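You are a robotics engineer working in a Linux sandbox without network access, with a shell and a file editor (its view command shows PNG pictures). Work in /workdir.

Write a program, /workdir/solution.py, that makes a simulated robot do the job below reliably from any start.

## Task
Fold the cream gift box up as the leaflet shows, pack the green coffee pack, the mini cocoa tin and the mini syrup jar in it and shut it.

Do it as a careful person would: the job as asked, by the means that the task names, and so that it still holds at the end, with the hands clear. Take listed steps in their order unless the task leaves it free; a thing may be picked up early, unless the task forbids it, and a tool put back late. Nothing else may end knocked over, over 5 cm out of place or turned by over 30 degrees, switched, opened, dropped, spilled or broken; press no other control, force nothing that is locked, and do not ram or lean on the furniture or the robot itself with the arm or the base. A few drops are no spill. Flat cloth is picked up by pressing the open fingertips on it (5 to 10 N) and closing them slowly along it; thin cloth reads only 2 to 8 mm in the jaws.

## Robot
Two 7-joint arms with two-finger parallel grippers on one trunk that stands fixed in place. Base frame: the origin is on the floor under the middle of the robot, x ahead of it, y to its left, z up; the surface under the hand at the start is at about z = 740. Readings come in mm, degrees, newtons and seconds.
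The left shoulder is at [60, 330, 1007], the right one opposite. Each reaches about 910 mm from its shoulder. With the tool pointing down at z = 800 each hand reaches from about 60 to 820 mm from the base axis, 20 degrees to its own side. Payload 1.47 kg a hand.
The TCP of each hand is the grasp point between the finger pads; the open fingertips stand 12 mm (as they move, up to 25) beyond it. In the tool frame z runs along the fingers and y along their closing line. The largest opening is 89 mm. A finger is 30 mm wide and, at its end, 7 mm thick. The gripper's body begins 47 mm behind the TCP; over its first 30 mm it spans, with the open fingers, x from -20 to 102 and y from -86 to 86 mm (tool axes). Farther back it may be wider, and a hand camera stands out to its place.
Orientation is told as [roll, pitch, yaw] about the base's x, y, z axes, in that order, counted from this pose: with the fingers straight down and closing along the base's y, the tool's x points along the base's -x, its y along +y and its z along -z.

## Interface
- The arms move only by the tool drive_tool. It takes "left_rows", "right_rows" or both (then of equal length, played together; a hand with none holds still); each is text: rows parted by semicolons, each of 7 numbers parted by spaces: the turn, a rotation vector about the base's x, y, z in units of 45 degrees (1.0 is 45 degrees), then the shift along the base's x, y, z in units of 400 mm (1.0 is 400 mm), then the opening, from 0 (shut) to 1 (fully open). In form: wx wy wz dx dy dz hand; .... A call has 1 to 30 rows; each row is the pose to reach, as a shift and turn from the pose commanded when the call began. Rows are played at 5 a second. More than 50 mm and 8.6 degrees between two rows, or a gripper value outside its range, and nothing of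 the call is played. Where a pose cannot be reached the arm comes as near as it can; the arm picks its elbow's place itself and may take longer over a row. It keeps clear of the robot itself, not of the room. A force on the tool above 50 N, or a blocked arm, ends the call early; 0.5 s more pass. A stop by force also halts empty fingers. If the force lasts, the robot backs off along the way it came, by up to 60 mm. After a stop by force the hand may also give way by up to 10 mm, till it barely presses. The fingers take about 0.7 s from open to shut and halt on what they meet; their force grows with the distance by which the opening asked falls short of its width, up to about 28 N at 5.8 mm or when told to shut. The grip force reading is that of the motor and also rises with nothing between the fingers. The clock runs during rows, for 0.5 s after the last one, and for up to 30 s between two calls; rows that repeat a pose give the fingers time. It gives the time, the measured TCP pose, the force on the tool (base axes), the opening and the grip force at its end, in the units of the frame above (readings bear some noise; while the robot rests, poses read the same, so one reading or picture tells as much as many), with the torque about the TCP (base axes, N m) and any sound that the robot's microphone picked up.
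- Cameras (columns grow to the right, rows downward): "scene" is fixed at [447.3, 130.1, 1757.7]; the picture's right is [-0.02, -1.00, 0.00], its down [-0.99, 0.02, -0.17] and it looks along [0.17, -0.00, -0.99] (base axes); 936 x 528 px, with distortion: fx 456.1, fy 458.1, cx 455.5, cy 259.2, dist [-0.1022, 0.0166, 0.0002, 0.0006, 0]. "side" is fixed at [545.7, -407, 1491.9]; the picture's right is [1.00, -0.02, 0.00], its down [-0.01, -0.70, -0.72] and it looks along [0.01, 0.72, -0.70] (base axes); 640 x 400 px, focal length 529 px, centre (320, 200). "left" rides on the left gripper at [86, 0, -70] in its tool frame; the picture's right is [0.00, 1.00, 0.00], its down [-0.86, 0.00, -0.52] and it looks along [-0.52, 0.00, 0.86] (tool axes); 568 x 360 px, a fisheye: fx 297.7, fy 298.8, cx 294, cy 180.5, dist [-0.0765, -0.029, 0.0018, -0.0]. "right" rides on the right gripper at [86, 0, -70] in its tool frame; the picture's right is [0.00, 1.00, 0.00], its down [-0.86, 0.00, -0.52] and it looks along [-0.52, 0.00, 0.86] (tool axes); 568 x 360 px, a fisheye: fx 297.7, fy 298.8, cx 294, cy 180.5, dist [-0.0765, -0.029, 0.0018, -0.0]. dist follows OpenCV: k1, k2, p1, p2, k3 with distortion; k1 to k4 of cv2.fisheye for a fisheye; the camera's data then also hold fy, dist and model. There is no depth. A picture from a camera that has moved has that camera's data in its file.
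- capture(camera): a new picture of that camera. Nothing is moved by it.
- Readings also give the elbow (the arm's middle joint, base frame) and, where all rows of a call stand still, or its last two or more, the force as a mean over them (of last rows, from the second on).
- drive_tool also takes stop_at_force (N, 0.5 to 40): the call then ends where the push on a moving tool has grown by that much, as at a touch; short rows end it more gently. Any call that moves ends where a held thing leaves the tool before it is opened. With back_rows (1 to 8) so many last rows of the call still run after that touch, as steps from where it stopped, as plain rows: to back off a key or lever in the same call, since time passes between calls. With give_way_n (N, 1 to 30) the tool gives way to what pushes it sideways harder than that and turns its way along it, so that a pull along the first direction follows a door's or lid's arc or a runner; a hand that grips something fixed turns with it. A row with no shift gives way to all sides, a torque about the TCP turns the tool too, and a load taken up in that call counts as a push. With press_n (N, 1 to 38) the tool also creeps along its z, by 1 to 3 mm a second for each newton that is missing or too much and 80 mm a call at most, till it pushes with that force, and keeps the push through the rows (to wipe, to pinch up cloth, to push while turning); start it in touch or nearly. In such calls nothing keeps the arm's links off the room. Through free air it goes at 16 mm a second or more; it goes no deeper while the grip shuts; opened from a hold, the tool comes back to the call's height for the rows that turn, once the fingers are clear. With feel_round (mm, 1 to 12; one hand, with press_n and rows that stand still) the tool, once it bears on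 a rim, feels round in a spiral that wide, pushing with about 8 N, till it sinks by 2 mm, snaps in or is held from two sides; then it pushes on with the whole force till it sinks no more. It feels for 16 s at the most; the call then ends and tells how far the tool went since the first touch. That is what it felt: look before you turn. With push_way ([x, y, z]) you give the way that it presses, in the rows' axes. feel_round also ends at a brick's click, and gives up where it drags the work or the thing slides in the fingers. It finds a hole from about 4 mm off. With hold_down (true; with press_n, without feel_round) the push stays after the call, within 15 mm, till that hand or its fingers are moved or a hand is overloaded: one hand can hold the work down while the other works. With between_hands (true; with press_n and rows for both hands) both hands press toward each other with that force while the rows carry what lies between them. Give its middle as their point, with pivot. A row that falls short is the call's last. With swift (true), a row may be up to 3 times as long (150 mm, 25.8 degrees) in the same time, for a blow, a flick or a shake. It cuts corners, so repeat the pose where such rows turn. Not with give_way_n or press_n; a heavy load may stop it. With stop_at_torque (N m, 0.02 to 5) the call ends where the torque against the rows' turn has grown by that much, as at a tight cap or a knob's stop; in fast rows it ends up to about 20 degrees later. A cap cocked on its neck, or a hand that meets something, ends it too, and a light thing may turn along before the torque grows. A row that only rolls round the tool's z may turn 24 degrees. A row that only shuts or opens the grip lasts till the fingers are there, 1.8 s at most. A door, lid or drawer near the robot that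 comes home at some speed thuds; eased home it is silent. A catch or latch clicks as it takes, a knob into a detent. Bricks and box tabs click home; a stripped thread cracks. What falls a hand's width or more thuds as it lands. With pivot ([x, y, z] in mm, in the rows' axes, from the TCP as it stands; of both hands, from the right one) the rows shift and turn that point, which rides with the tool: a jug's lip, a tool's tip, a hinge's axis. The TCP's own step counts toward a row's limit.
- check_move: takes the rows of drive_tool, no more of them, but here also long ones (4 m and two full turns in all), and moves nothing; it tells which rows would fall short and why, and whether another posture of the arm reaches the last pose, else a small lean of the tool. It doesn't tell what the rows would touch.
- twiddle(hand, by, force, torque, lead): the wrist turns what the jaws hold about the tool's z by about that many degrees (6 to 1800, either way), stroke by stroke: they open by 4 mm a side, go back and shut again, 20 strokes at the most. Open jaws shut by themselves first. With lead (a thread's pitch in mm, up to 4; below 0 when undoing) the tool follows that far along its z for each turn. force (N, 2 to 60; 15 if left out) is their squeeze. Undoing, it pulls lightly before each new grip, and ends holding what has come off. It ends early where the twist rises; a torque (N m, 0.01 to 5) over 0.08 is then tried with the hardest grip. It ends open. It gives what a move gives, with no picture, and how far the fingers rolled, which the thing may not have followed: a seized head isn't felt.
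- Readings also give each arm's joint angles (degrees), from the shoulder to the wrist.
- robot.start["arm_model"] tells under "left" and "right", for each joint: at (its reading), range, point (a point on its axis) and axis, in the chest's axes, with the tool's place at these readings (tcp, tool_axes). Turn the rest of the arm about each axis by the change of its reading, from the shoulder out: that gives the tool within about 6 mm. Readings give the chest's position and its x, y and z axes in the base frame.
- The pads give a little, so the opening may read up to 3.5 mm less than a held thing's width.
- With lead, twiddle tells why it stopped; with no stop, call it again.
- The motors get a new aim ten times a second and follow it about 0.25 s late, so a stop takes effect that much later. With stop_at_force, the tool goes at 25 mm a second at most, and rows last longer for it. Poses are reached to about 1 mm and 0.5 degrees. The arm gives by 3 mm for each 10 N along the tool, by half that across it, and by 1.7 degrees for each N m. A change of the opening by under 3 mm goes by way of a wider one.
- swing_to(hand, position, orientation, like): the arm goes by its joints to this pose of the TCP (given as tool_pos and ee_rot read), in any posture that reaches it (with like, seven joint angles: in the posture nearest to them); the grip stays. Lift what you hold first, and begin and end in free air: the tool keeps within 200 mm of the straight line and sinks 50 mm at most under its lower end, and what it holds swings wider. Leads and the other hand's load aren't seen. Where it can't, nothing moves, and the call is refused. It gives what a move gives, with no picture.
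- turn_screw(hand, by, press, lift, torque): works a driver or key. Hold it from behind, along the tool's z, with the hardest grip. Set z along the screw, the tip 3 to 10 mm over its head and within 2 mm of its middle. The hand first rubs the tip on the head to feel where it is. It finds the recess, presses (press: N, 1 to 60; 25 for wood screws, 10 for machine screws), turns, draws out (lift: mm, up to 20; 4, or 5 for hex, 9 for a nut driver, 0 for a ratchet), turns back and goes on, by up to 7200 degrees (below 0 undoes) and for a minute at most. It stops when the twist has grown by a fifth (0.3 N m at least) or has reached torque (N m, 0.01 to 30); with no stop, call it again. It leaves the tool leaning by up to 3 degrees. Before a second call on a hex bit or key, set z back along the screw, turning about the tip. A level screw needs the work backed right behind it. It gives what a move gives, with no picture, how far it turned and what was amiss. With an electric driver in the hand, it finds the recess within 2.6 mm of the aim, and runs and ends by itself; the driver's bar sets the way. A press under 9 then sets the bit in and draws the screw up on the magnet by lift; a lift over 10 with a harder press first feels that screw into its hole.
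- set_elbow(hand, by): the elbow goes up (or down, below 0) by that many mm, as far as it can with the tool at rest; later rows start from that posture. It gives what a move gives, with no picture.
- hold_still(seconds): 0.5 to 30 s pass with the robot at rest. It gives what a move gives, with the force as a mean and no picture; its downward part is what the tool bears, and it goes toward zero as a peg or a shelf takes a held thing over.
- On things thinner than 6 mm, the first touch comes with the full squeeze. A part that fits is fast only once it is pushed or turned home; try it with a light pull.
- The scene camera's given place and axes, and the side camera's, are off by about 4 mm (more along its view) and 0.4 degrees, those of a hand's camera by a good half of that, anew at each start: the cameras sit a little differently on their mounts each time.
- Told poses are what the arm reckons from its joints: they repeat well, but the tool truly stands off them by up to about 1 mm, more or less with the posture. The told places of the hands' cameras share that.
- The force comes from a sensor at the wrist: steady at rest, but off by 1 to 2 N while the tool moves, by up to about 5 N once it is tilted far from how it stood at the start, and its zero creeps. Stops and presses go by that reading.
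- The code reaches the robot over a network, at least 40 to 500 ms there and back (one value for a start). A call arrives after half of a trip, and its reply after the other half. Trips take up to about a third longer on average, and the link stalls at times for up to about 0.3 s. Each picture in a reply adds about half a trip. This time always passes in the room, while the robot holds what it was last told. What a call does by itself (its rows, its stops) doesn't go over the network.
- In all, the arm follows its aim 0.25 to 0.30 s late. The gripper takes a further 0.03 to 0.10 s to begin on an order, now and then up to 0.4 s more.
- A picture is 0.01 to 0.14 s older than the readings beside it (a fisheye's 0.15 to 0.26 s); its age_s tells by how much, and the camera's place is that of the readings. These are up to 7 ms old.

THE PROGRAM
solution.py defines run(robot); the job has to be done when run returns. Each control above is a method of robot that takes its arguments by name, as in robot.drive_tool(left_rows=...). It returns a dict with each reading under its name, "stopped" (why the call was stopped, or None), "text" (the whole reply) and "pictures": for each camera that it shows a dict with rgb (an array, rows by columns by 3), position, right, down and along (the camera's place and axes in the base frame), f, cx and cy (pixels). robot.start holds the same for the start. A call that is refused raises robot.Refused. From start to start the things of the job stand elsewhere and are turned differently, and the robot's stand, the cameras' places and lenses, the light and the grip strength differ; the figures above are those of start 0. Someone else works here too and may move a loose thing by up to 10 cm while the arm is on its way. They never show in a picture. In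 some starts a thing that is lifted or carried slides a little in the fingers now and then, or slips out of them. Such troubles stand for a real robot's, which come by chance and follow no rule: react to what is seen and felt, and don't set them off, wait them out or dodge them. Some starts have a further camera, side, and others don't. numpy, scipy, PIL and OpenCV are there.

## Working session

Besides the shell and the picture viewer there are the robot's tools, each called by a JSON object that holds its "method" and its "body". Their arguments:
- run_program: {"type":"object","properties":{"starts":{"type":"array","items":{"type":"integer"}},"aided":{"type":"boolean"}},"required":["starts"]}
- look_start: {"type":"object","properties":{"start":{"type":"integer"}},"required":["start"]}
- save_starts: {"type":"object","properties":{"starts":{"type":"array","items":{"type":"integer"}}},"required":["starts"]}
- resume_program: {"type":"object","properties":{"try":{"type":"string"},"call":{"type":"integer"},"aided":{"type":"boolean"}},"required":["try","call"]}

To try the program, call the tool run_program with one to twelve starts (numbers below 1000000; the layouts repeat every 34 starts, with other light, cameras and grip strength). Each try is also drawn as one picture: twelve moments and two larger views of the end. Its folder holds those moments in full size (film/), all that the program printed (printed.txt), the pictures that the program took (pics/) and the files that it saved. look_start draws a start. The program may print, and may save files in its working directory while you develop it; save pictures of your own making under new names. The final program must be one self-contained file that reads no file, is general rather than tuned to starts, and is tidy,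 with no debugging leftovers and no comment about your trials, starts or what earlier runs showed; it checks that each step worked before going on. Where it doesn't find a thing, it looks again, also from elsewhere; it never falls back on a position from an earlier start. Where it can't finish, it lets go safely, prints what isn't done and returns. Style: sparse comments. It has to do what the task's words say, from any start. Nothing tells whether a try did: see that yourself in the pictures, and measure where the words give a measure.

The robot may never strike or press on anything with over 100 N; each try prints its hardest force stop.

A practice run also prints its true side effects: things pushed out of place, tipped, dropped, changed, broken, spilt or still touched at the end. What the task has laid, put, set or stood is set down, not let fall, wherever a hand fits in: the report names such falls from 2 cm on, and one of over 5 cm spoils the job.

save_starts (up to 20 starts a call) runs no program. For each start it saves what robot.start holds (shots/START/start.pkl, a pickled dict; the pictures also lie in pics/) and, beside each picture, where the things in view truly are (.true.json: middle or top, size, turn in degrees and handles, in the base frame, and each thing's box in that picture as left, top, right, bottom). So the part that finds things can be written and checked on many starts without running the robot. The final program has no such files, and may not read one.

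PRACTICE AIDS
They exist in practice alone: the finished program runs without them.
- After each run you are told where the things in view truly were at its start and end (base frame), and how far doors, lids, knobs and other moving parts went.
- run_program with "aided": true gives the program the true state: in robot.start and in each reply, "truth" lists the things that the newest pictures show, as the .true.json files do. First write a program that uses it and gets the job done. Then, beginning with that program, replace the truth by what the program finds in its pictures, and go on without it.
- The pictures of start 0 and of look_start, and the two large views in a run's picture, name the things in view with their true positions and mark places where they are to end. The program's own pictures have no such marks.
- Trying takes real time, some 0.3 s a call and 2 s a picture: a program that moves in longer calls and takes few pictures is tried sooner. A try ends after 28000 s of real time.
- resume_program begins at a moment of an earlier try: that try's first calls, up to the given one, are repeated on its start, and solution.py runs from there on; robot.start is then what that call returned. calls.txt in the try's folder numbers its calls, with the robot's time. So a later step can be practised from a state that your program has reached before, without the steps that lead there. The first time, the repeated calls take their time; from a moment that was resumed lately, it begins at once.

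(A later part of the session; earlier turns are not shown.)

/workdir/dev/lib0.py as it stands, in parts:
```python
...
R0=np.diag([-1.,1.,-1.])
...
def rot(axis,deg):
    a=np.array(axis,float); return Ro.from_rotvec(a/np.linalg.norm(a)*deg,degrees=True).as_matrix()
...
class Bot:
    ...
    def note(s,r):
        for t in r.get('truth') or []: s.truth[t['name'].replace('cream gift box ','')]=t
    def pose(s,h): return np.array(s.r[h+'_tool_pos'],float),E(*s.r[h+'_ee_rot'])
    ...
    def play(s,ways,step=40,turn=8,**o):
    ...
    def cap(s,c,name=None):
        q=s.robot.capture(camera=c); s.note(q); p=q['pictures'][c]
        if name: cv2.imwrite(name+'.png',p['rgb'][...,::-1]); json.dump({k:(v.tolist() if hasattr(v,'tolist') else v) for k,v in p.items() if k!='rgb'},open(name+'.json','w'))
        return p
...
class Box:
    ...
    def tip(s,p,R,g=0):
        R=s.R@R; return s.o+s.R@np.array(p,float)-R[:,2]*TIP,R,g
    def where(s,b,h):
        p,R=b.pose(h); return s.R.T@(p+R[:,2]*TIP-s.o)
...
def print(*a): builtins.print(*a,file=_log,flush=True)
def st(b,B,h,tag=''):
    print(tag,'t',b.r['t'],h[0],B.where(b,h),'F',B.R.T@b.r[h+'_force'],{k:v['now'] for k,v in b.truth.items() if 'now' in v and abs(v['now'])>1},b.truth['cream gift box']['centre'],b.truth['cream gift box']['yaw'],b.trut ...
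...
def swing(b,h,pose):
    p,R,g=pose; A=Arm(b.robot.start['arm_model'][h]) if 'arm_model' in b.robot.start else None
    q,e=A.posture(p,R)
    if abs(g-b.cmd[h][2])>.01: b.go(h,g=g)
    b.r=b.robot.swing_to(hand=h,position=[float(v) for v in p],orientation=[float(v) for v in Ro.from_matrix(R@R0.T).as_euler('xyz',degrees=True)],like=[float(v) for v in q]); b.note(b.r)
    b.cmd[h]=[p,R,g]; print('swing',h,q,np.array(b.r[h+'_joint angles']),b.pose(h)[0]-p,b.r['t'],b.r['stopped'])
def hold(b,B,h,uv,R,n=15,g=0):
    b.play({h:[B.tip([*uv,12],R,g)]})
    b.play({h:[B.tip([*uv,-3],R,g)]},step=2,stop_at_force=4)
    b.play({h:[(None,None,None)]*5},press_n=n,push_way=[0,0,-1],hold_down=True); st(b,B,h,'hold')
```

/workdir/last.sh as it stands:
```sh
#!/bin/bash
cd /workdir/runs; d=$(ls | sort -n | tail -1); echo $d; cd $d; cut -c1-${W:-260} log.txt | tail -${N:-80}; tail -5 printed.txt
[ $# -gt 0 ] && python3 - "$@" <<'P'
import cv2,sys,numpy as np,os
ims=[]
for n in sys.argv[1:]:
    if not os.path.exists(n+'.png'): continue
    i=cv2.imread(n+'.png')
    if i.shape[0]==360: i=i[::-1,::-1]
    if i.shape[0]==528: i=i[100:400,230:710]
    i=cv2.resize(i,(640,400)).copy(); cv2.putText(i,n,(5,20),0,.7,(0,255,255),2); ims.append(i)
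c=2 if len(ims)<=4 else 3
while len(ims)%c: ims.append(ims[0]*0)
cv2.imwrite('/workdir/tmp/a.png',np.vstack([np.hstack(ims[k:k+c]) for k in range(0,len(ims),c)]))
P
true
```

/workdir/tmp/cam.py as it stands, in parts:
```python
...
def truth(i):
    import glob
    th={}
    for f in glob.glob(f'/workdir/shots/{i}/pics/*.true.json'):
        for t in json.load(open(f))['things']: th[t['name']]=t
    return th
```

```bash
cd /workdir; cat >> dev/lib0.py <<'E'
def reach(g): return np.interp(g,[0,.25,.5,.75,1],[23.7,24.6,23.3,19,11.7])
def pad(B,p,R,side,g=1):
    R=B.R@R; return B.o+B.R@np.array(p,float)-R[:,2]*reach(g)-R[:,1]*side*g*44.35,R,g
def padat(b,B,h,side):
    p,R=b.pose(h); g=b.cmd[h][2]; return B.R.T@(p+R[:,2]*reach(g)+R[:,1]*side*g*44.35-B.o)
E
cat dev/lib0.py - > solution.py <<'E'
def run(robot):
    b=Bot(robot)
    B=Box(500.3,100,1.5)
    RL=rot(X,-35)@rot(Z,-75)@R0; RR=rot(Y,-8)@rot(Z,90)@R0
    V=-30; S=np.sign(-RR[0,1])
    def s(tag=''): st(b,B,'right',tag+str(padat(b,B,'right',S)))
    swing(b,'right',pad(B,[-110,V,100],RR,S))
    swing(b,'left',B.tip([0,50,100],RL))
    b.play({'left':[B.tip([0,50,20],RL)]})
    hold(b,B,'left',[0,50],RL,30)
    b.play({'right':[pad(B,[-108,V,10],RR,S)]})
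    b.play({'right':[pad(B,[-106,V,1.2],RR,S)]},step=3); s()
    b.play({'right':[(None,None,None)]*5},press_n=5,push_way=list(B.R@X)); s()
    for dw in [4,4,4,4]:
        b.play({'right':[(b.cmd['right'][0]+[0,0,dw],None,None)]},step=2,press_n=5,push_way=list(B.R@X)); s()
        if b.truth['front wall']['now']>25 or padat(b,B,'right',S)[0]>-90: break
    b.cap('right','r1'); b.cap('side','s1')
    for uu,w in [(-90,18),(-80,22),(-70,25),(-60,25),(-54,25)]:
        b.play({'right':[pad(B,[uu,V,w],RR,S)]},step=2); s()
    b.play({'right':[pad(B,[-90,V,20],RR,S)]},step=5); s('back')
    b.r=robot.hold_still(seconds=10); b.note(b.r); s();  b.cap('side','s2')
    for uu in (-45,-35,-30,-25):
        b.play({'right':[pad(B,[uu,V,22],RR,S)]},step=5); s()
        b.play({'right':[pad(B,[-85,V,22],RR,S)]},step=10); s('back')
    b.r=robot.hold_still(seconds=20); b.note(b.r); b.cap('side','s3');s()
E
```

```text
(no output)
```

{"method": "run_program", "body": {"starts": [0], "aided": true}}

```text
start 0: the program ran to its end; ended at 81 s after 33 calls; force stops 0; side effects: gift is still touched; picture: runs/010_start0/film.png
truly, at the start (base frame, mm): cream gift box middle [500.0, 100.0, 741.0], turned -89.0 degrees; green coffee pack middle [675.0, 408.0, 756.0], turned -120.0 degrees; cream gift box inside top [504.0, 100.0, 743.0], turned -89.0 degrees; mini cocoa tin middle [722.0, 264.0, 758.0], turned 23.0 degrees; mini syrup jar middle [490.0, 388.0, 760.0], turned 74.0 degrees; cream gift box right front ear middle [428.0, -14.0, 741.0], turned to -0.0 degrees (shut 90.0, open 0.0); cream gift box right outer wall middle [503.0, -19.0, 741.0], turned to -0.0 degrees (shut 90.0, open 0.0); cream gift box front wall middle [424.0, 98.0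, 741.0], turned to 0.0 degrees (shut 90.0, open 0.0); cream gift box right wall top middle [504.0, -48.0, 741.0], turned to -0.0 degrees (shut 90.0, open 0.0); cream gift box right inner wall middle [505.0, -76.0, 741.0], turned to 0.0 degrees (shut 90.0, open 0.0); cream gift box right back ear middle [579.0, -10.0, 741.0], turned to 0.0 degrees (shut 90.0, open 0.0); cream gift box back wall middle [577.0, 102.0, 741.0], turned to -0.0 degrees (shut 90.0, open 0.0); cream gift box left front ear middle [422.0, 210.0, 741.0], turned to -0.0 degrees (shut 90.0, open 0.0); cream gift box left outer wall middle [497.0, 219.0, 741.0], turned to -0.0 degrees (shut 90.0, open 0.0); cream gift box right lid wing middle [656.0, 3.0, 741.0], turned to 0.0 degrees (shut 90.0, open 0.0); cream gift box lid middle [653.0, 104.0, 741.0], turned to -0.0 degrees (shut 90.0, open 0.0)
truly, at the end (base frame, mm): cream gift box middle [503.0, 99.0, 741.0], turned -89.0 degrees; green coffee pack middle [675.0, 408.0, 756.0], turned -120.0 degrees; cream gift box inside top [507.0, 99.0, 743.0], turned -89.0 degrees; mini cocoa tin middle [722.0, 264.0, 758.0], turned 23.0 degrees; mini syrup jar middle [490.0, 388.0, 760.0], turned 74.0 degrees; cream gift box front wall middle [427.0, 98.0, 742.0], turned to 0.1 degrees (shut 90.0, open 0.0); cream gift box left outer wall middle [501.0, 218.0, 742.0], turned to 0.1 degrees (shut 90.0, open 0.0); cream gift box left wall top middle [501.0, 247.0, 742.0], turned to -0.0 degrees (shut 90.0, open 0.0); cream gift box left front ear middle [426.0, 210.0, 742.0], turned to 0.0 degrees (shut 90.0, open 0.0); cream gift box left back ear middle [577.0, 212.0, 742.0], turned to 0.1 degrees (shut 90.0, open 0.0); cream gift box right front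 ear middle [429.0, -14.0, 742.0], turned to -0.0 degrees (shut 90.0, open 0.0); cream gift box back wall middle [580.0, 100.0, 741.0], turned to 0.0 degrees (shut 90.0, open 0.0); cream gift box right outer wall middle [505.0, -20.0, 741.0], turned to -0.0 degrees (shut 90.0, open 0.0); cream gift box left inner wall middle [501.0, 275.0, 742.0], turned to -0.0 degrees (shut 90.0, open 0.0); cream gift box right wall top middle [506.0, -49.0, 742.0], turned to -0.0 degrees (shut 90.0, open 0.0); cream gift box right back ear middle [581.0, -12.0, 742.0], turned to -0.0 degrees (shut 90.0, open 0.0)
truly, parts that move: cream gift box right front ear turns from 90 (shut) to 0 (open) degrees: -0 at the start, -0 to -0 on the way, -0 at the end; cream gift box right outer wall turns from 90 (shut) to 0 (open) degrees: -0 at the start, -0 to -0 on the way, -0 at the end; cream gift box front wall turns from 90 (shut) to 0 (open) degrees: 0 at the start, 0 to 0.1 on the way, 0.1 at the end; cream gift box right wall top turns from 90 (shut) to 0 (open) degrees: -0 at the start, -0 to -0 on the way, -0 at the end; cream gift box right inner wall turns from 90 (shut) to 0 (open) degrees: 0 at the start, 0 to 0 on the way, -0 at the end; cream gift box right back ear turns from 90 (shut) to 0 (open) degrees: 0 at the start, 0 to 0 on the way, -0 at the end; cream gift box back wall turns from 90 (shut) to 0 (open) degrees: -0 at the start, -0 to -0 on the way, 0 at the end; cream gift box left front ear turns from 90 (shut) to 0 (open) degrees: -0 at the start, -0 to -0 on the way, 0 at the end
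```

```bash
cd /workdir; ./last.sh r1 s1 s2 s3
```

```text
010_start0
swing right [ 51.1  18.2  -2.6 114.1  -7.5  42.5 142.4] [ 51.9  18.3  -3.5 113.9  -7.1  42.8 142.1] [0.  0.4 0.3] 6.2 None
swing left [ -3.    7.6  11.9 131.9  49.3  45.6  78.1] [ -2.8   7.8  11.4 131.7  49.5  45.9  78. ] [ 0.8  0.2 -0.2] 9.8 None
   ! stopped in row 3 (left hand): the force on the tool changed by as much {}
hold t 14.4 l [ 0.7 50.2 12.8] F [-11.8   3.2  30.8] {} [501.0, 100.0, 741.0] -89.0 0
[-106.   -30.     1.5] t 17.2 r [-60.4 -29.9  -4.3] F [-0.3  0.1  0.3] {} [501.0, 100.0, 741.0] -89.0 0
[-98.2 -28.9   3.6] t 18.8 r [-52.6 -28.8  -2.4] F [-2.  -0.2  3.1] {} [501.0, 100.0, 741.0] -89.0 0
[-95.6 -29.8   5.7] t 19.8 r [-50.  -29.8  -0.1] F [0.  0.3 0.3] {} [501.0, 100.0, 741.0] -89.0 0
[-90.9 -30.3  10.1] t 20.8 r [-45.4 -30.3   4.3] F [-0.3  0.1  0. ] {} [501.0, 100.0, 741.0] -89.0 0
[-87.  -29.4  14.4] t 21.8 r [-41.4 -29.4   8.7] F [-0.2  0.5 -0.1] {} [501.0, 100.0, 741.0] -89.0 0
[-89.9 -30.9  17.6] t 23.2 r [-44.4 -30.8  11.8] F [0.  0.1 0.3] {} [501.0, 100.0, 741.0] -89.0 0
[-80.5 -30.5  21.5] t 25.0 r [-35.  -30.4  15.7] F [-0.1  0.3  0.7] {} [502.0, 100.0, 741.0] -89.0 0
[-70.4 -29.9  24.8] t 26.8 r [-24.8 -29.9  19. ] F [-0.2 -0.1  0. ] {} [502.0, 100.0, 741.0] -89.0 0
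[-59.9 -30.1  24.7] t 28.4 r [-14.3 -30.   18.9] F [-0.2  0.3  0.2] {} [502.0, 100.0, 741.0] -89.0 0
[-54.  -30.6  24.3] t 29.6 r [ -8.4 -30.6  18.5] F [0.  0.  0.3] {} [502.0, 99.0, 741.0] -89.0 0
back[-89.8 -30.4  19.3] t 31.8 r [-44.2 -30.3  13.6] F [0.  0.  0.6] {} [502.0, 99.0, 741.0] -89.0 0
[-90.  -30.2  19.3] t 42.4 r [-44.4 -30.1  13.5] F [0.1 0.3 0.2] {} [502.0, 99.0, 741.0] -89.0 0
[-45.  -30.7  21.6] t 45.1 r [  0.6 -30.6  15.8] F [ 0.1  0.1 -0.2] {} [502.0, 99.0, 741.0] -89.0 0
back[-84.6 -30.4  22. ] t 46.5 r [-39.  -30.4  16.3] F [ 0.2 -0.3  0.5] {} [502.0, 99.0, 741.0] -89.0 0
[-35.5 -30.3  21.3] t 49.1 r [ 10.1 -30.3  15.5] F [-0.2  0.2  0.2] {} [503.0, 99.0, 741.0] -89.0 0
back[-84.8 -30.3  21.9] t 50.7 r [-39.2 -30.3  16.2] F [ 0.3 -0.1  0.3] {} [503.0, 99.0, 741.0] -89.0 0
[-30.1 -29.7  21.4] t 53.5 r [ 15.5 -29.7  15.6] F [-0.2 -0.1  0.2] {} [503.0, 99.0, 741.0] -89.0 0
back[-85.  -29.8  21.6] t 55.5 r [-39.4 -29.7  15.9] F [0.1 0.4 0.3] {} [503.0, 99.0, 741.0] -89.0 0
[-25.1 -29.9  21. ] t 58.5 r [ 20.5 -29.8  15.2] F [0.  0.  0.2] {} [503.0, 99.0, 741.0] -89.0 0
back[-84.6 -30.3  21.1] t 60.4 r [-39.  -30.2  15.4] F [0.3 0.3 0. ] {} [503.0, 99.0, 741.0] -89.0 0
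[-85.1 -30.4  21.6] t 81.0 r [-39.6 -30.3  15.8] F [0.  0.3 0. ] {} [503.0, 99.0, 741.0] -89.0 0
```

```bash
cd /workdir; cat dev/lib0.py - > solution.py <<'E'
def run(robot):
    b=Bot(robot)
    B=Box(500.3,100,1.5)
    RL=rot(X,-35)@rot(Z,-75)@R0; RP=rot(Y,-3)@rot(Z,90)@R0
    V=-30; S=np.sign(-RP[0,1])
    def s(tag=''): print(tag,'t',b.r['t'],B.where(b,'right'),B.R.T@b.r['right_force'],b.truth['front wall']['now'],b.truth['cream gift box']['centre'])
    swing(b,'right',pad(B,[-110,V,100],RP,S))
    swing(b,'left',B.tip([0,50,100],RL))
    b.play({'left':[B.tip([0,50,20],RL)]})
    hold(b,B,'left',[0,50],RL,30)
    RB=rot(Z,90)@R0
    var={'pad':(lambda u,w:pad(B,[u,V,w],RP,S),6),'back':(lambda u,w:B.tip([u-7,V,w],RB),9),'back10':(lambda u,w:B.tip([u-7,V,w],rot(Y,-5)@RB),9)}
    def start(k):
        P,F=var[k]
        b.play({'right':[P(-112,25)]}); b.play({'right':[P(-106,6)]},step=10)
        b.play({'right':[P(-106,-3)]},step=1.5,stop_at_force=3); s('down')
        b.play({'right':[(None,None,None)]*5},press_n=F,push_way=list(B.R@X)); s('push')
        for dw in [6,6]:
            b.play({'right':[(b.cmd['right'][0]+[0,0,dw],None,None)]},step=3,press_n=F,push_way=list(B.R@X)); s(k)
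        return b.truth['front wall']['now']>7
    ok=[]
    for k in var:
        if start(k): ok.append(k)
        b.play({'right':[(b.cmd['right'][0]+[-15,0,0],None,None)]}); s('off')
        b.play({'right':[(b.cmd['right'][0]+[0,0,20],None,None)]})
    if not ok: return
    k=ok[0]; start(k); P=var[k][0]; u0=b.truth['cream gift box']['centre'][0]-500.3-51.5
    for a in (25,35,50,65,80,90):
        r=np.radians(a); b.play({'right':[P(u0-48*np.cos(r),42*np.sin(r)-3)]},step=4); s(a)
    b.cap('right','r1'); b.cap('side','s1')
    b.play({'right':[P(u0-45,25)]},step=5); s('back')
    b.r=robot.hold_still(seconds=10); b.note(b.r); s();  b.cap('side','s2')
    for uu in (10,20,30):
        b.play({'right':[P(u0+uu,25)]},step=5); s()
        b.play({'right':[P(u0-40,25)]},step=10); s('back')
    b.r=robot.hold_still(seconds=20); b.note(b.r); b.cap('side','s3');s()
E
```

```text
(no output)
```

{"method": "run_program", "body": {"starts": [0], "aided": true}}

```text
start 0: the program ran to its end; ended at 42 s after 31 calls; force stops 0; side effects: gift is still touched; picture: runs/011_start0/film.png
truly, at the start (base frame, mm): cream gift box middle [500.0, 100.0, 741.0], turned -89.0 degrees; green coffee pack middle [675.0, 408.0, 756.0], turned -120.0 degrees; cream gift box inside top [504.0, 100.0, 743.0], turned -89.0 degrees; mini cocoa tin middle [722.0, 264.0, 758.0], turned 23.0 degrees; mini syrup jar middle [490.0, 388.0, 760.0], turned 74.0 degrees; cream gift box right front ear middle [428.0, -14.0, 741.0], turned to -0.0 degrees (shut 90.0, open 0.0); cream gift box right outer wall middle [503.0, -19.0, 741.0], turned to -0.0 degrees (shut 90.0, open 0.0); cream gift box front wall middle [424.0, 98.0, 741.0], turned to 0.0 degrees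 (shut 90.0, open 0.0); cream gift box right wall top middle [504.0, -48.0, 741.0], turned to -0.0 degrees (shut 90.0, open 0.0); cream gift box right inner wall middle [505.0, -76.0, 741.0], turned to 0.0 degrees (shut 90.0, open 0.0); cream gift box right back ear middle [579.0, -10.0, 741.0], turned to 0.0 degrees (shut 90.0, open 0.0); cream gift box back wall middle [577.0, 102.0, 741.0], turned to -0.0 degrees (shut 90.0, open 0.0); cream gift box left front ear middle [422.0, 210.0, 741.0], turned to -0.0 degrees (shut 90.0, open 0.0); cream gift box left outer wall middle [497.0, 219.0, 741.0], turned to -0.0 degrees (shut 90.0, open 0.0); cream gift box right lid wing middle [656.0, 3.0, 741.0], turned to 0.0 degrees (shut 90.0, open 0.0); cream gift box lid middle [653.0, 104.0, 741.0], turned to -0.0 degrees (shut 90.0, open 0.0)
truly, at the end (base frame, mm): cream gift box middle [507.0, 100.0, 741.0], turned -87.0 degrees; green coffee pack middle [675.0, 408.0, 756.0], turned -120.0 degrees; cream gift box inside top [511.0, 100.0, 743.0], turned -87.0 degrees; mini cocoa tin middle [722.0, 264.0, 758.0], turned 23.0 degrees; mini syrup jar middle [490.0, 388.0, 760.0], turned 74.0 degrees; cream gift box left outer wall middle [500.0, 219.0, 742.0], turned to 0.1 degrees (shut 90.0, open 0.0); cream gift box front wall middle [431.0, 95.0, 742.0], turned to 0.6 degrees (shut 90.0, open 0.0); cream gift box left wall top middle [499.0, 247.0, 742.0], turned to -0.0 degrees (shut 90.0, open 0.0); cream gift box left front ear middle [425.0, 207.0, 742.0], turned to 0.0 degrees (shut 90.0, open 0.0); cream gift box left back ear middle [576.0, 216.0, 742.0], turned to 0.1 degrees (shut 90.0, open 0.0); cream gift box back wall middle [584.0, 104.0, 742.0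], turned to 0.0 degrees (shut 90.0, open 0.0); cream gift box right front ear middle [438.0, -17.0, 742.0], turned to 0.0 degrees (shut 90.0, open 0.0); cream gift box left inner wall middle [497.0, 275.0, 742.0], turned to -0.0 degrees (shut 90.0, open 0.0); cream gift box left lid wing middle [654.0, 209.0, 742.0], turned to 0.0 degrees (shut 90.0, open 0.0); cream gift box right outer wall middle [514.0, -19.0, 742.0], turned to 0.3 degrees (shut 90.0, open 0.0); cream gift box lid middle [660.0, 109.0, 742.0], turned to -0.0 degrees (shut 90.0, open 0.0)
truly, parts that move: cream gift box right front ear turns from 90 (shut) to 0 (open) degrees: -0 at the start, -0 to -0 on the way, 0 at the end; cream gift box right outer wall turns from 90 (shut) to 0 (open) degrees: -0 at the start, -0 to 0.3 on the way, 0.3 at the end; cream gift box front wall turns from 90 (shut) to 0 (open) degrees: 0 at the start, 0 to 4.5 on the way, 0.6 at the end; cream gift box right wall top turns from 90 (shut) to 0 (open) degrees: -0 at the start, -0 to -0 on the way, -0 at the end; cream gift box right inner wall turns from 90 (shut) to 0 (open) degrees: 0 at the start, 0 to 0 on the way, -0 at the end; cream gift box right back ear turns from 90 (shut) to 0 (open) degrees: 0 at the start, 0 to 0 on the way, -0 at the end; cream gift box back wall turns from 90 (shut) to 0 (open) degrees: -0 at the start, -0 to 0.1 on the way, 0 at the end; cream gift box left front ear turns from 90 (shut) to 0 (open) degrees: -0 at the start, -0 to -0 on the way, 0 at the end
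```

```bash
cd /workdir; ./last.sh r1 s1 s2 s3
```

```text
011_start0
swing right [ 48.3  20.5  -0.9 110.3  -2.5  47.1 137.6] [ 50.7  20.6  -3.5 110.1  -1.1  47.4 136.6] [-0.3  0.   0.3] 6.2 None
swing left [ -3.    7.6  11.9 131.9  49.3  45.6  78.1] [ -2.9   7.6  11.6 132.   49.9  45.8  77.5] [-0.2 -0.2 -0.3] 9.7 None
   ! stopped in row 3 (left hand): the force on the tool changed by as much {}
hold t 14.3 l [ 1.  50.5 12.8] F [-10.2   2.9  30.4] {} [501.0, 100.0, 741.0] -89.0 0
   ! stopped in row 6 (right hand): the force on the tool changed by as muc {}
down t 18.1 [-62.1 -30.3  -9.1] [-0.2  0.   0.3] 0.1 [501.0, 100.0, 741.0]
push t 19.7 [-55.4 -30.4  -9.4] [-4.3 -1.1  1.7] 0.1 [502.0, 100.0, 741.0]
pad t 20.7 [-54.  -30.5  -5.4] [-3.6 -1.4 -1.3] 3.9 [503.0, 100.0, 741.0]
pad t 21.7 [-49.9 -30.2   2.9] [-0.2  0.3 -0.3] 0.8 [503.0, 100.0, 741.0]
off t 22.5 [-64.9 -30.    3.1] [ 0.3 -0.2  0.4] 0.8 [503.0, 100.0, 741.0]
   ! stopped in row 5 (right hand): the force on the tool changed by as muc {}
down t 27.6 [-113.6  -30.2    0.6] [0.1 0.2 0.8] 0.8 [504.0, 100.0, 741.0]
push t 29.2 [-103.5  -30.1    0.3] [-6.9 -1.3  2.7] 0.1 [505.0, 100.0, 741.0]
back t 30.2 [-97.9 -30.    6.2] [-0.3  0.1  0.2] 1.3 [506.0, 100.0, 741.0]
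back t 31.2 [-90.1 -30.   12.4] [0.  0.5 0.4] 1.3 [506.0, 100.0, 741.0]
off t 32.0 [-104.8  -29.2   12.7] [ 0.3 -0.   0.4] 1.3 [506.0, 100.0, 741.0]
   ! stopped in row 6 (right hand): the force on the tool changed by as muc {}
down t 36.9 [-113.5  -30.     1. ] [0.2 0.3 0.4] 1.3 [506.0, 100.0, 741.0]
push t 38.5 [-101.8  -29.5    1.1] [-6.8 -1.9  3.2] 0.9 [506.0, 100.0, 741.0]
back10 t 39.5 [-100.2  -30.3    4.2] [-5.2 -0.8 -1.2] 4.5 [507.0, 100.0, 741.0]
back10 t 40.5 [-93.9 -30.4  12.4] [ 0.1  0.2 -0.1] 0.6 [507.0, 100.0, 741.0]
off t 41.2 [-108.6  -29.2   13.8] [ 0.2 -0.  -0.4] 0.6 [507.0, 100.0, 741.0]Traceback (most recent call last):
  File "<stdin>", line 11, in <module>
    return _nx.concatenate(arrs, 0, dtype=dtype, casting=casting)
           ~~~~~~~~~~~~~~~^^^^^^^^^^^^^^^^^^^^^^^^^^^^^^^^^^^^^^^
ValueError: need at least one array to concatenate
```

```bash
cd /workdir; sed -i 's/^c=2 if len/if not ims: sys.exit()\nc=2 if len/' last.sh; cat >> dev/lib0.py <<'E'
def boxnow(b):
    t=b.truth['cream gift box']; return Box(*t['centre'][:2],t['yaw']+90.3)
E
cat dev/lib0.py - > solution.py <<'E'
def run(robot):
    b=Bot(robot)
    B=Box(500.3,100,1.5)
    RL=rot(X,-35)@rot(Z,-75)@R0; RP=rot(Y,-40)@rot(Z,90)@R0
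    V=-35
    def s(tag=''): print(tag,'t',b.r['t'],B.where(b,'right'),B.R.T@b.r['right_force'],b.truth['front wall']['now'],b.truth['cream gift box']['centre'],b.truth['cream gift box']['yaw'])
    swing(b,'right',B.tip([-170,V,80],RP))
    swing(b,'left',B.tip([0,0,100],rot(Z,-75)@R0))
    b.play({'left':[B.tip([0,0,20],rot(Z,-75)@R0)]})
    hold(b,B,'left',[0,0],rot(Z,-75)@R0,6)
    b.play({'left':[(b.cmd['left'][0]+[-50,0,0],None,None)]},step=8,press_n=6); st(b,B,'left')
    b.play({'left':[(b.cmd['left'][0]+[0,0,30],None,None)]}); st(b,B,'left')
    B=boxnow(b)
    b.play({'left':[B.tip([10,50,30],RL)]})
    hold(b,B,'left',[10,50],RL,20)
    P=lambda u,w:B.tip([u,V,w],RP)
    b.play({'right':[P(-120,30),P(-115,-12),P(-94,-12)]},step=10); s('under')
    def arc(a,r=42): 
        a=np.radians(a); return P(-51.5-r*np.cos(a)-6*np.sin(a)-4.6*0,1.3+r*np.sin(a)-6*np.cos(a))
    for a in (0,3,6,10,15,20): b.play({'right':[arc(a)]},step=3); s(a)
    b.play({'right':[arc(-3)]},step=3); s('back')
    for a in (20,30,40,50): b.play({'right':[arc(a)]},step=3); s(a)
    b.play({'right':[arc(30),arc(10),arc(-3)]},step=4); s('back')
    b.play({'right':[arc(10),arc(30)]},step=4)
    for a in (50,60,75,90): b.play({'right':[arc(a,35)]},step=3); s(a)
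    b.cap('right','r1'); b.cap('side','s1')
    b.play({'right':[arc(70,35),arc(50,35),arc(25,35)]},step=4); s('back')
    b.r=robot.hold_still(seconds=10); b.note(b.r); s();  b.cap('side','s2')
    for uu in (-45,-35,-25):
        b.play({'right':[P(uu,30)]},step=5); s()
        b.play({'right':[P(-90,25)]},step=10); s('back')
    b.r=robot.hold_still(seconds=20); b.note(b.r); b.cap('side','s3');s()
E
```

```text
(no output)
```

{"method": "run_program", "body": {"starts": [0], "aided": true}}

```text
start 0: the program ran to its end; ended at 97 s after 45 calls; force stops 0; side effects: gift is still touched; picture: runs/012_start0/film.png
truly, at the start (base frame, mm): cream gift box middle [500.0, 100.0, 741.0], turned -89.0 degrees; green coffee pack middle [675.0, 408.0, 756.0], turned -120.0 degrees; cream gift box inside top [504.0, 100.0, 743.0], turned -89.0 degrees; mini cocoa tin middle [722.0, 264.0, 758.0], turned 23.0 degrees; mini syrup jar middle [490.0, 388.0, 760.0], turned 74.0 degrees; cream gift box right front ear middle [428.0, -14.0, 741.0], turned to -0.0 degrees (shut 90.0, open 0.0); cream gift box right outer wall middle [503.0, -19.0, 741.0], turned to -0.0 degrees (shut 90.0, open 0.0); cream gift box front wall middle [424.0, 98.0, 741.0], turned to 0.0 degrees (shut 90.0, open 0.0); cream gift box right wall top middle [504.0, -48.0, 741.0], turned to -0.0 degrees (shut 90.0, open 0.0); cream gift box right inner wall middle [505.0, -76.0, 741.0], turned to 0.0 degrees (shut 90.0, open 0.0); cream gift box right back ear middle [579.0, -10.0, 741.0], turned to 0.0 degrees (shut 90.0, open 0.0); cream gift box back wall middle [577.0, 102.0, 741.0], turned to -0.0 degrees (shut 90.0, open 0.0); cream gift box left front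 ear middle [422.0, 210.0, 741.0], turned to -0.0 degrees (shut 90.0, open 0.0); cream gift box left outer wall middle [497.0, 219.0, 741.0], turned to -0.0 degrees (shut 90.0, open 0.0); cream gift box right lid wing middle [656.0, 3.0, 741.0], turned to 0.0 degrees (shut 90.0, open 0.0); cream gift box lid middle [653.0, 104.0, 741.0], turned to -0.0 degrees (shut 90.0, open 0.0)
truly, at the end (base frame, mm): cream gift box middle [479.0, 97.0, 741.0], turned -89.0 degrees; green coffee pack middle [675.0, 408.0, 756.0], turned -120.0 degrees; cream gift box inside top [483.0, 97.0, 743.0], turned -89.0 degrees; mini cocoa tin middle [722.0, 264.0, 758.0], turned 23.0 degrees; mini syrup jar middle [490.0, 388.0, 760.0], turned 74.0 degrees; cream gift box left outer wall middle [477.0, 216.0, 742.0], turned to 0.1 degrees (shut 90.0, open 0.0); cream gift box front wall middle [402.0, 96.0, 742.0], turned to 0.0 degrees (shut 90.0, open 0.0); cream gift box left back ear middle [553.0, 211.0, 742.0], turned to 0.1 degrees (shut 90.0, open 0.0); cream gift box left wall top middle [477.0, 245.0, 742.0], turned to -0.0 degrees (shut 90.0, open 0.0); cream gift box right front ear middle [405.0, -16.0, 742.0], turned to 0.0 degrees (shut 90.0, open 0.0); cream gift box back wall middle [556.0, 98.0, 741.0], turned to 0.0 degrees (shut 90.0, open 0.0); cream gift box left front ear middle [402.0, 208.0, 742.0], turned to 0.0 degrees (shut 90.0, open 0.0); cream gift box left inner wall middle [476.0, 273.0, 742.0], turned to -0.0 degrees (shut 90.0, open 0.0); cream gift box right outer wall middle [481.0, -22.0, 741.0], turned to 0.0 degrees (shut 90.0, open 0.0); cream gift box left lid wing middle [631.0, 200.0, 742.0], turned to 0.1 degrees (shut 90.0, open 0.0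); cream gift box right wall top middle [481.0, -51.0, 742.0], turned to -0.0 degrees (shut 90.0, open 0.0)
truly, parts that move: cream gift box right front ear turns from 90 (shut) to 0 (open) degrees: -0 at the start, -0 to -0 on the way, 0 at the end; cream gift box right outer wall turns from 90 (shut) to 0 (open) degrees: -0 at the start, -0 to -0 on the way, 0 at the end; cream gift box front wall turns from 90 (shut) to 0 (open) degrees: 0 at the start, 0 to 0.1 on the way, 0 at the end; cream gift box right wall top turns from 90 (shut) to 0 (open) degrees: -0 at the start, -0 to -0 on the way, -0 at the end; cream gift box right inner wall turns from 90 (shut) to 0 (open) degrees: 0 at the start, 0 to 0 on the way, 0 at the end; cream gift box right back ear turns from 90 (shut) to 0 (open) degrees: 0 at the start, 0 to 0 on the way, 0 at the end; cream gift box back wall turns from 90 (shut) to 0 (open) degrees: -0 at the start, -0 to -0 on the way, 0 at the end; cream gift box left front ear turns from 90 (shut) to 0 (open) degrees: -0 at the start, -0 to -0 on the way, 0 at the end
```

```bash
cd /workdir; ./last.sh r1 s1 s2 s3
```

```text
012_start0
swing right [  82.8    7.6  -15.2  137.9  -67.2   37.5 -147. ] [  79.6    7.5  -11.8  137.9  -67.9   38.1 -146.4] [-0.7 -0.5 -0.2] 3.5 None
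swing left [ 27.6  12.4   0.  119.6  -0.   48.  134.1] [ 27.5  12.4   0.2 119.7  -0.2  47.9 134.5] [-0.6 -0.7 -0.6] 7.5 None
   ! stopped in row 5 (left hand): the force on the tool changed by as much {}
hold t 12.8 l [ 0.6 -0.1  5. ] F [-0.8  1.   5.6] {} [501.0, 100.0, 741.0] -89.0 0
 t 14.8 l [-48.2   1.2   4.8] F [2.3 0.2 5.6] {} [477.0, 97.0, 741.0] -89.0 0
 t 15.7 l [-50.5   2.1  31. ] F [-0.1  0.   0.3] {} [477.0, 97.0, 742.0] -89.0 0
   ! stopped in row 2 (left hand): the force on the tool changed by as much {}
hold t 20.9 l [ 8.9 50.3 12.9] F [-6.2  1.6 19.5] {} [478.0, 97.0, 741.0] -89.0 0
under t 24.3 [-112.1  -35.   -12. ] [-27.5  -6.5  11.2] 0.1 [478.0, 97.0, 741.0] -89.0
0 t 25.5 [-112.2  -35.   -11.9] [-23.6  -1.9  -4.7] 0.1 [478.0, 97.0, 741.0] -89.0
3 t 26.3 [-112.2  -35.1  -11.9] [-22.4  -0.2  -9.8] 0.1 [478.0, 97.0, 741.0] -89.0
6 t 27.1 [-112.1  -35.   -10.6] [-21.8   0.3 -12.6] 0.1 [478.0, 97.0, 741.0] -89.0
10 t 27.9 [-112.1  -34.9   -7.6] [-21.9   0.1 -12.8] 0.1 [478.0, 97.0, 741.0] -89.0
15 t 28.9 [-112.2  -34.7   -4.6] [-22.   -0.  -13.1] 0.1 [478.0, 97.0, 741.0] -89.0
20 t 30.1 [-93.4 -35.3  10.5] [-0.7  0.1  0. ] 0.1 [478.0, 97.0, 741.0] -89.0
back t 31.9 [-93.8 -35.1   4.4] [-7.9 -9.3 25.4] -0.0 [478.0, 97.0, 741.0] -89.0
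20 t 33.7 [-93.2 -35.5  10.3] [-0.1 -0.2 -0.1] 0.0 [478.0, 97.0, 741.0] -89.0
30 t 34.9 [-91.3 -35.8  17.2] [-0.3 -0.3  0.1] 0.0 [478.0, 97.0, 741.0] -89.0
40 t 36.1 [-88.4 -35.1  24.4] [-0.1 -0.2  0. ] 0.0 [478.0, 97.0, 741.0] -89.0
50 t 37.3 [-83.6 -35.4  30.1] [-0.1  0.2  0.5] 0.0 [478.0, 97.0, 741.0] -89.0
back t 40.1 [-93.5 -35.6   4.7] [-6.3 -8.9 24.7] -0.0 [478.0, 97.0, 741.0] -89.0
50 t 43.7 [-78.8 -34.9  24.7] [-0.6 -0.2  0.3] 0.0 [478.0, 97.0, 741.0] -89.0
60 t 44.9 [-74.6 -35.3  29.4] [-0.  -0.3  0.1] 0.0 [478.0, 97.0, 741.0] -89.0
75 t 46.3 [-66.7 -35.1  33.5] [-0.2 -0.4 -0.2] 0.0 [478.0, 97.0, 741.0] -89.0
90 t 47.7 [-58.  -35.2  36.6] [-0.1 -0.1  0.2] 0.0 [478.0, 97.0, 741.0] -89.0
back t 50.9 [-86.4 -34.6  11.3] [-0.3 -0.1  0.2] 0.0 [478.0, 97.0, 741.0] -89.0
 t 61.5 [-86.5 -35.1  11.5] [-0.2  0.   0.1] 0.0 [479.0, 97.0, 741.0] -89.0
 t 64.2 [-45.  -35.7  30.5] [-0.4 -0.2  0.2] 0.0 [479.0, 97.0, 741.0] -89.0
back t 65.8 [-90.  -35.5  25.5] [-0.1 -0.1  0.6] 0.0 [479.0, 97.0, 741.0] -89.0
 t 68.8 [-35.2 -34.9  30.6] [-0.5 -0.3  0.1] 0.0 [479.0, 97.0, 741.0] -89.0
back t 70.6 [-89.8 -35.3  25.2] [-0.2 -0.1  0.1] 0.0 [479.0, 97.0, 741.0] -89.0
 t 74.0 [-25.2 -35.9  30. ] [-0.7 -0.1  0.1] 0.0 [479.0, 97.0, 741.0] -89.0
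back t 76.0 [-90.5 -35.7  25.2] [-0.3 -0.4  0.1] 0.0 [479.0, 97.0, 741.0] -89.0
 t 96.6 [-90.6 -35.7  25.4] [-0.3 -0.2  0. ] 0.0 [479.0, 97.0, 741.0] -89.0
```

View /workdir/tmp/a.png

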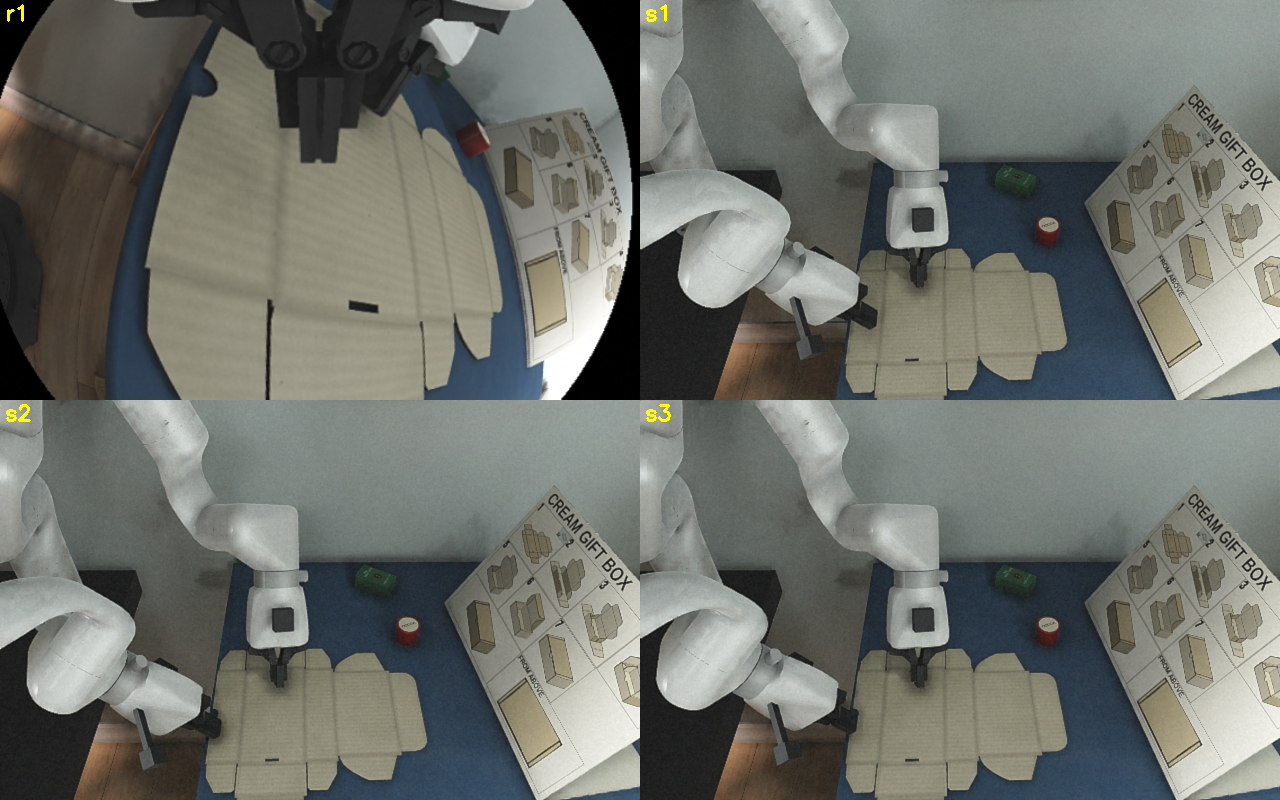

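```bash
cd /workdir
cat dev/lib0.py - > solution.py <<'E'
def run(robot):
    b=Bot(robot)
    B=Box(500.3,100,1.5)
    RL=rot(X,-35)@rot(Z,-75)@R0; RP=rot(Y,-40)@rot(Z,90)@R0
    V=-35
    def s(tag=''): print(tag,'t',b.r['t'],B.where(b,'right'),B.R.T@b.r['right_force'],[b.truth[k]['now'] for k in K],b.truth['cream gift box']['centre'],b.truth['cream gift box']['yaw'])
    K=['front wall']
    swing(b,'right',B.tip([-190,V,80],RP))
    RB=rot(Z,180)@R0
    swing(b,'left',B.tip([270,0,100],RB,.6))
    b.play({'left':[B.tip([270,0,10],RB,.6)]})
    b.play({'left':[B.tip([270,0,-10],RB,.6)]},step=2,stop_at_force=3); z=b.cmd['left'][0][2]; st(b,B,'left')
    b.play({'left':[(b.cmd['left'][0]+[-65,0,0],None,None)]},step=6); st(b,B,'left')
    b.play({'left':[(b.cmd['left'][0]+[5,0,80],None,None)]}); st(b,B,'left')
    B=boxnow(b)
    if B.o[0]>465: return
    swing(b,'left',B.tip([10,50,80],RL))
    b.play({'left':[B.tip([10,50,30],RL)]})
    hold(b,B,'left',[10,50],RL,20)
    P=lambda u,w:B.tip([u,V,w],RP)
    b.play({'right':[P(-140,30),P(-120,-12),P(-94,-12)]},step=10); s('under')
    def arc(a,r=42): 
        a=np.radians(a); return P(-51.5-r*np.cos(a)-6*np.sin(a),1.3+r*np.sin(a)-6*np.cos(a))
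    for a in (0,3,6,10,15,20): b.play({'right':[arc(a)]},step=3); s(a)
    b.play({'right':[arc(-3)]},step=3); s('back')
    for a in (20,30,40,50): b.play({'right':[arc(a)]},step=3); s(a)
    b.play({'right':[arc(30),arc(10)]},step=4); s('back')
    b.play({'right':[arc(30)]},step=4)
    for a in (50,60,75,90): b.play({'right':[arc(a,35)]},step=3); s(a)
    b.cap('right','r1'); b.cap('side','s1')
    b.play({'right':[arc(70,35),arc(50,35),arc(25,35)]},step=4); s('back')
    b.r=robot.hold_still(seconds=10); b.note(b.r); s();  b.cap('side','s2')
    for uu in (-45,-35,-25):
        b.play({'right':[P(uu,30)]},step=5); s()
        b.play({'right':[P(-90,20)]},step=10); s('back')
    b.r=robot.hold_still(seconds=20); b.note(b.r); b.cap('side','s3');s()
    b.play({'right':[P(-140,30),P(-140,100)]})
    B=boxnow(b); RS=rot(Z,90)@R0; K=['right outer wall','right wall top','right inner wall']
    swing(b,'right',B.tip([10,-230,80],RS))
    Q=lambda v,w:B.tip([10,v-15,w],RS)
    b.play({'right':[Q(-210,8)]}); b.play({'right':[Q(-210,-3)]},step=1.5,stop_at_force=3); s('down')
    b.play({'right':[(None,None,None)]*5},press_n=5,push_way=list(B.R@Y)); s('push')
    for dv,dw in [(1,4),(1.5,5),(2,6),(4,8),(6,8),(8,6),(15,0)]:
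        b.play({'right':[(b.cmd['right'][0]+[0,dv,dw],None,None)]},step=3); s('lift')
    b.cap('side','s4')
E
```

```text
(no output)
```

{"method": "run_program", "body": {"starts": [0], "aided": true}}

```text
start 0: the program crashed; ended at 5 s after 4 calls; force stops 0; side effects: none; picture: runs/013_start0/film.png
truly, at the start (base frame, mm): cream gift box middle [500.0, 100.0, 741.0], turned -89.0 degrees; green coffee pack middle [675.0, 408.0, 756.0], turned -120.0 degrees; cream gift box inside top [504.0, 100.0, 743.0], turned -89.0 degrees; mini cocoa tin middle [722.0, 264.0, 758.0], turned 23.0 degrees; mini syrup jar middle [490.0, 388.0, 760.0], turned 74.0 degrees; cream gift box right front ear middle [428.0, -14.0, 741.0], turned to -0.0 degrees (shut 90.0, open 0.0); cream gift box right outer wall middle [503.0, -19.0, 741.0], turned to -0.0 degrees (shut 90.0, open 0.0); cream gift box front wall middle [424.0, 98.0, 741.0], turned to 0.0 degrees (shut 90.0, open 0.0); cream gift box right wall top middle [504.0, -48.0, 741.0], turned to -0.0 degrees (shut 90.0, open 0.0); cream gift box right inner wall middle [505.0, -76.0, 741.0], turned to 0.0 degrees (shut 90.0, open 0.0); cream gift box right back ear middle [579.0, -10.0, 741.0], turned to 0.0 degrees (shut 90.0, open 0.0); cream gift box back wall middle [577.0, 102.0, 741.0], turned to -0.0 degrees (shut 90.0, open 0.0); cream gift box left front ear middle [422.0, 210.0, 741.0], turned to -0.0 degrees (shut 90.0, open 0.0); cream gift box left outer wall middle [497.0, 219.0, 741.0], turned to -0.0 degrees (shut 90.0, open 0.0); cream gift box right lid wing middle [656.0, 3.0, 741.0], turned to 0.0 degrees (shut 90.0, open 0.0); cream gift box lid middle [653.0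, 104.0, 741.0], turned to -0.0 degrees (shut 90.0, open 0.0)
truly, at the end (base frame, mm): cream gift box middle [500.0, 100.0, 741.0], turned -89.0 degrees; green coffee pack middle [675.0, 408.0, 756.0], turned -120.0 degrees; cream gift box inside top [504.0, 100.0, 743.0], turned -89.0 degrees; mini cocoa tin middle [722.0, 264.0, 758.0], turned 23.0 degrees; mini syrup jar middle [490.0, 388.0, 760.0], turned 74.0 degrees; cream gift box front wall middle [424.0, 98.0, 741.0], turned to 0.0 degrees (shut 90.0, open 0.0); cream gift box right front ear middle [428.0, -14.0, 741.0], turned to -0.0 degrees (shut 90.0, open 0.0); cream gift box left front ear middle [422.0, 210.0, 741.0], turned to -0.0 degrees (shut 90.0, open 0.0); cream gift box right outer wall middle [503.0, -19.0, 741.0], turned to -0.0 degrees (shut 90.0, open 0.0); cream gift box right wall top middle [504.0, -48.0, 741.0], turned to -0.0 degrees (shut 90.0, open 0.0); cream gift box right inner wall middle [505.0, -76.0, 741.0], turned to 0.0 degrees (shut 90.0, open 0.0); cream gift box left outer wall middle [497.0, 219.0, 741.0], turned to -0.0 degrees (shut 90.0, open 0.0); cream gift box left wall top middle [497.0, 248.0, 741.0], turned to -0.0 degrees (shut 90.0, open 0.0); cream gift box back wall middle [577.0, 102.0, 741.0], turned to -0.0 degrees (shut 90.0, open 0.0); cream gift box right back ear middle [579.0, -10.0, 741.0], turned to 0.0 degrees (shut 90.0, open 0.0); cream gift box left inner wall middle [496.0, 276.0, 741.0], turned to 0.0 degrees (shut 90.0, open 0.0)
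truly, parts that move: cream gift box right front ear turns from 90 (shut) to 0 (open) degrees: -0 at the start, -0 to -0 on the way, -0 at the end; cream gift box right outer wall turns from 90 (shut) to 0 (open) degrees: -0 at the start, -0 to -0 on the way, -0 at the end; cream gift box front wall turns from 90 (shut) to 0 (open) degrees: 0 at the start, 0 to 0 on the way, 0 at the end; cream gift box right wall top turns from 90 (shut) to 0 (open) degrees: -0 at the start, -0 to -0 on the way, -0 at the end; cream gift box right inner wall turns from 90 (shut) to 0 (open) degrees: 0 at the start, 0 to 0 on the way, 0 at the end; cream gift box right back ear turns from 90 (shut) to 0 (open) degrees: 0 at the start, 0 to 0 on the way, 0 at the end; cream gift box back wall turns from 90 (shut) to 0 (open) degrees: -0 at the start, -0 to -0 on the way, -0 at the end; cream gift box left front ear turns from 90 (shut) to 0 (open) degrees: -0 at the start, -0 to -0 on the way, -0 at the end
Traceback (most recent call last):
  File "solution.py", line 117, in run
    swing(b,'left',B.tip([270,0,100],RB,.6))
    ~~~~~^^^^^^^^^^^^^^^^^^^^^^^^^^^^^^^^^^^
  File "solution.py", line 95, in swing
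    b.r=b.robot.swing_to(hand=h,position=[float(v) for v in p],orientation=[float(v) for v in Ro.from_matrix(R@R0.T).as_euler('xyz',degrees=True)],like=[float(v) for v in q]); b.note(b.r)
        ~~~~~~~~~~~~~~~~^^^^^^^^^^^^^^^^^^^^^^^^^^^^^^^^^^^^^^^^^^^^^^^^^^^^^^^^^^^^^^^^^^^^^^^^^^^^^^^^^^^^^^^^^^^^^^^^^^^^^^^^^^^^^^^^^^^^^^^^^^^^^^^^^^^^^^^^^^^^^^^^^^^^^^
Refused: it found no way there; nothing moved
```

```bash
cd /workdir; ./last.sh r1 s1 s3 s4
```

```text
013_start0
swing right [  84.9    6.4  -14.3  139.1  -66.1   39.3 -145.6] [  81.     6.3  -10.2  139.2  -66.8   39.6 -145.1] [-0.7  0.3 -0.3] 3.5 None
           ~~~~~~~~~~~~^^
Refused: it found no way there; nothing moved
```

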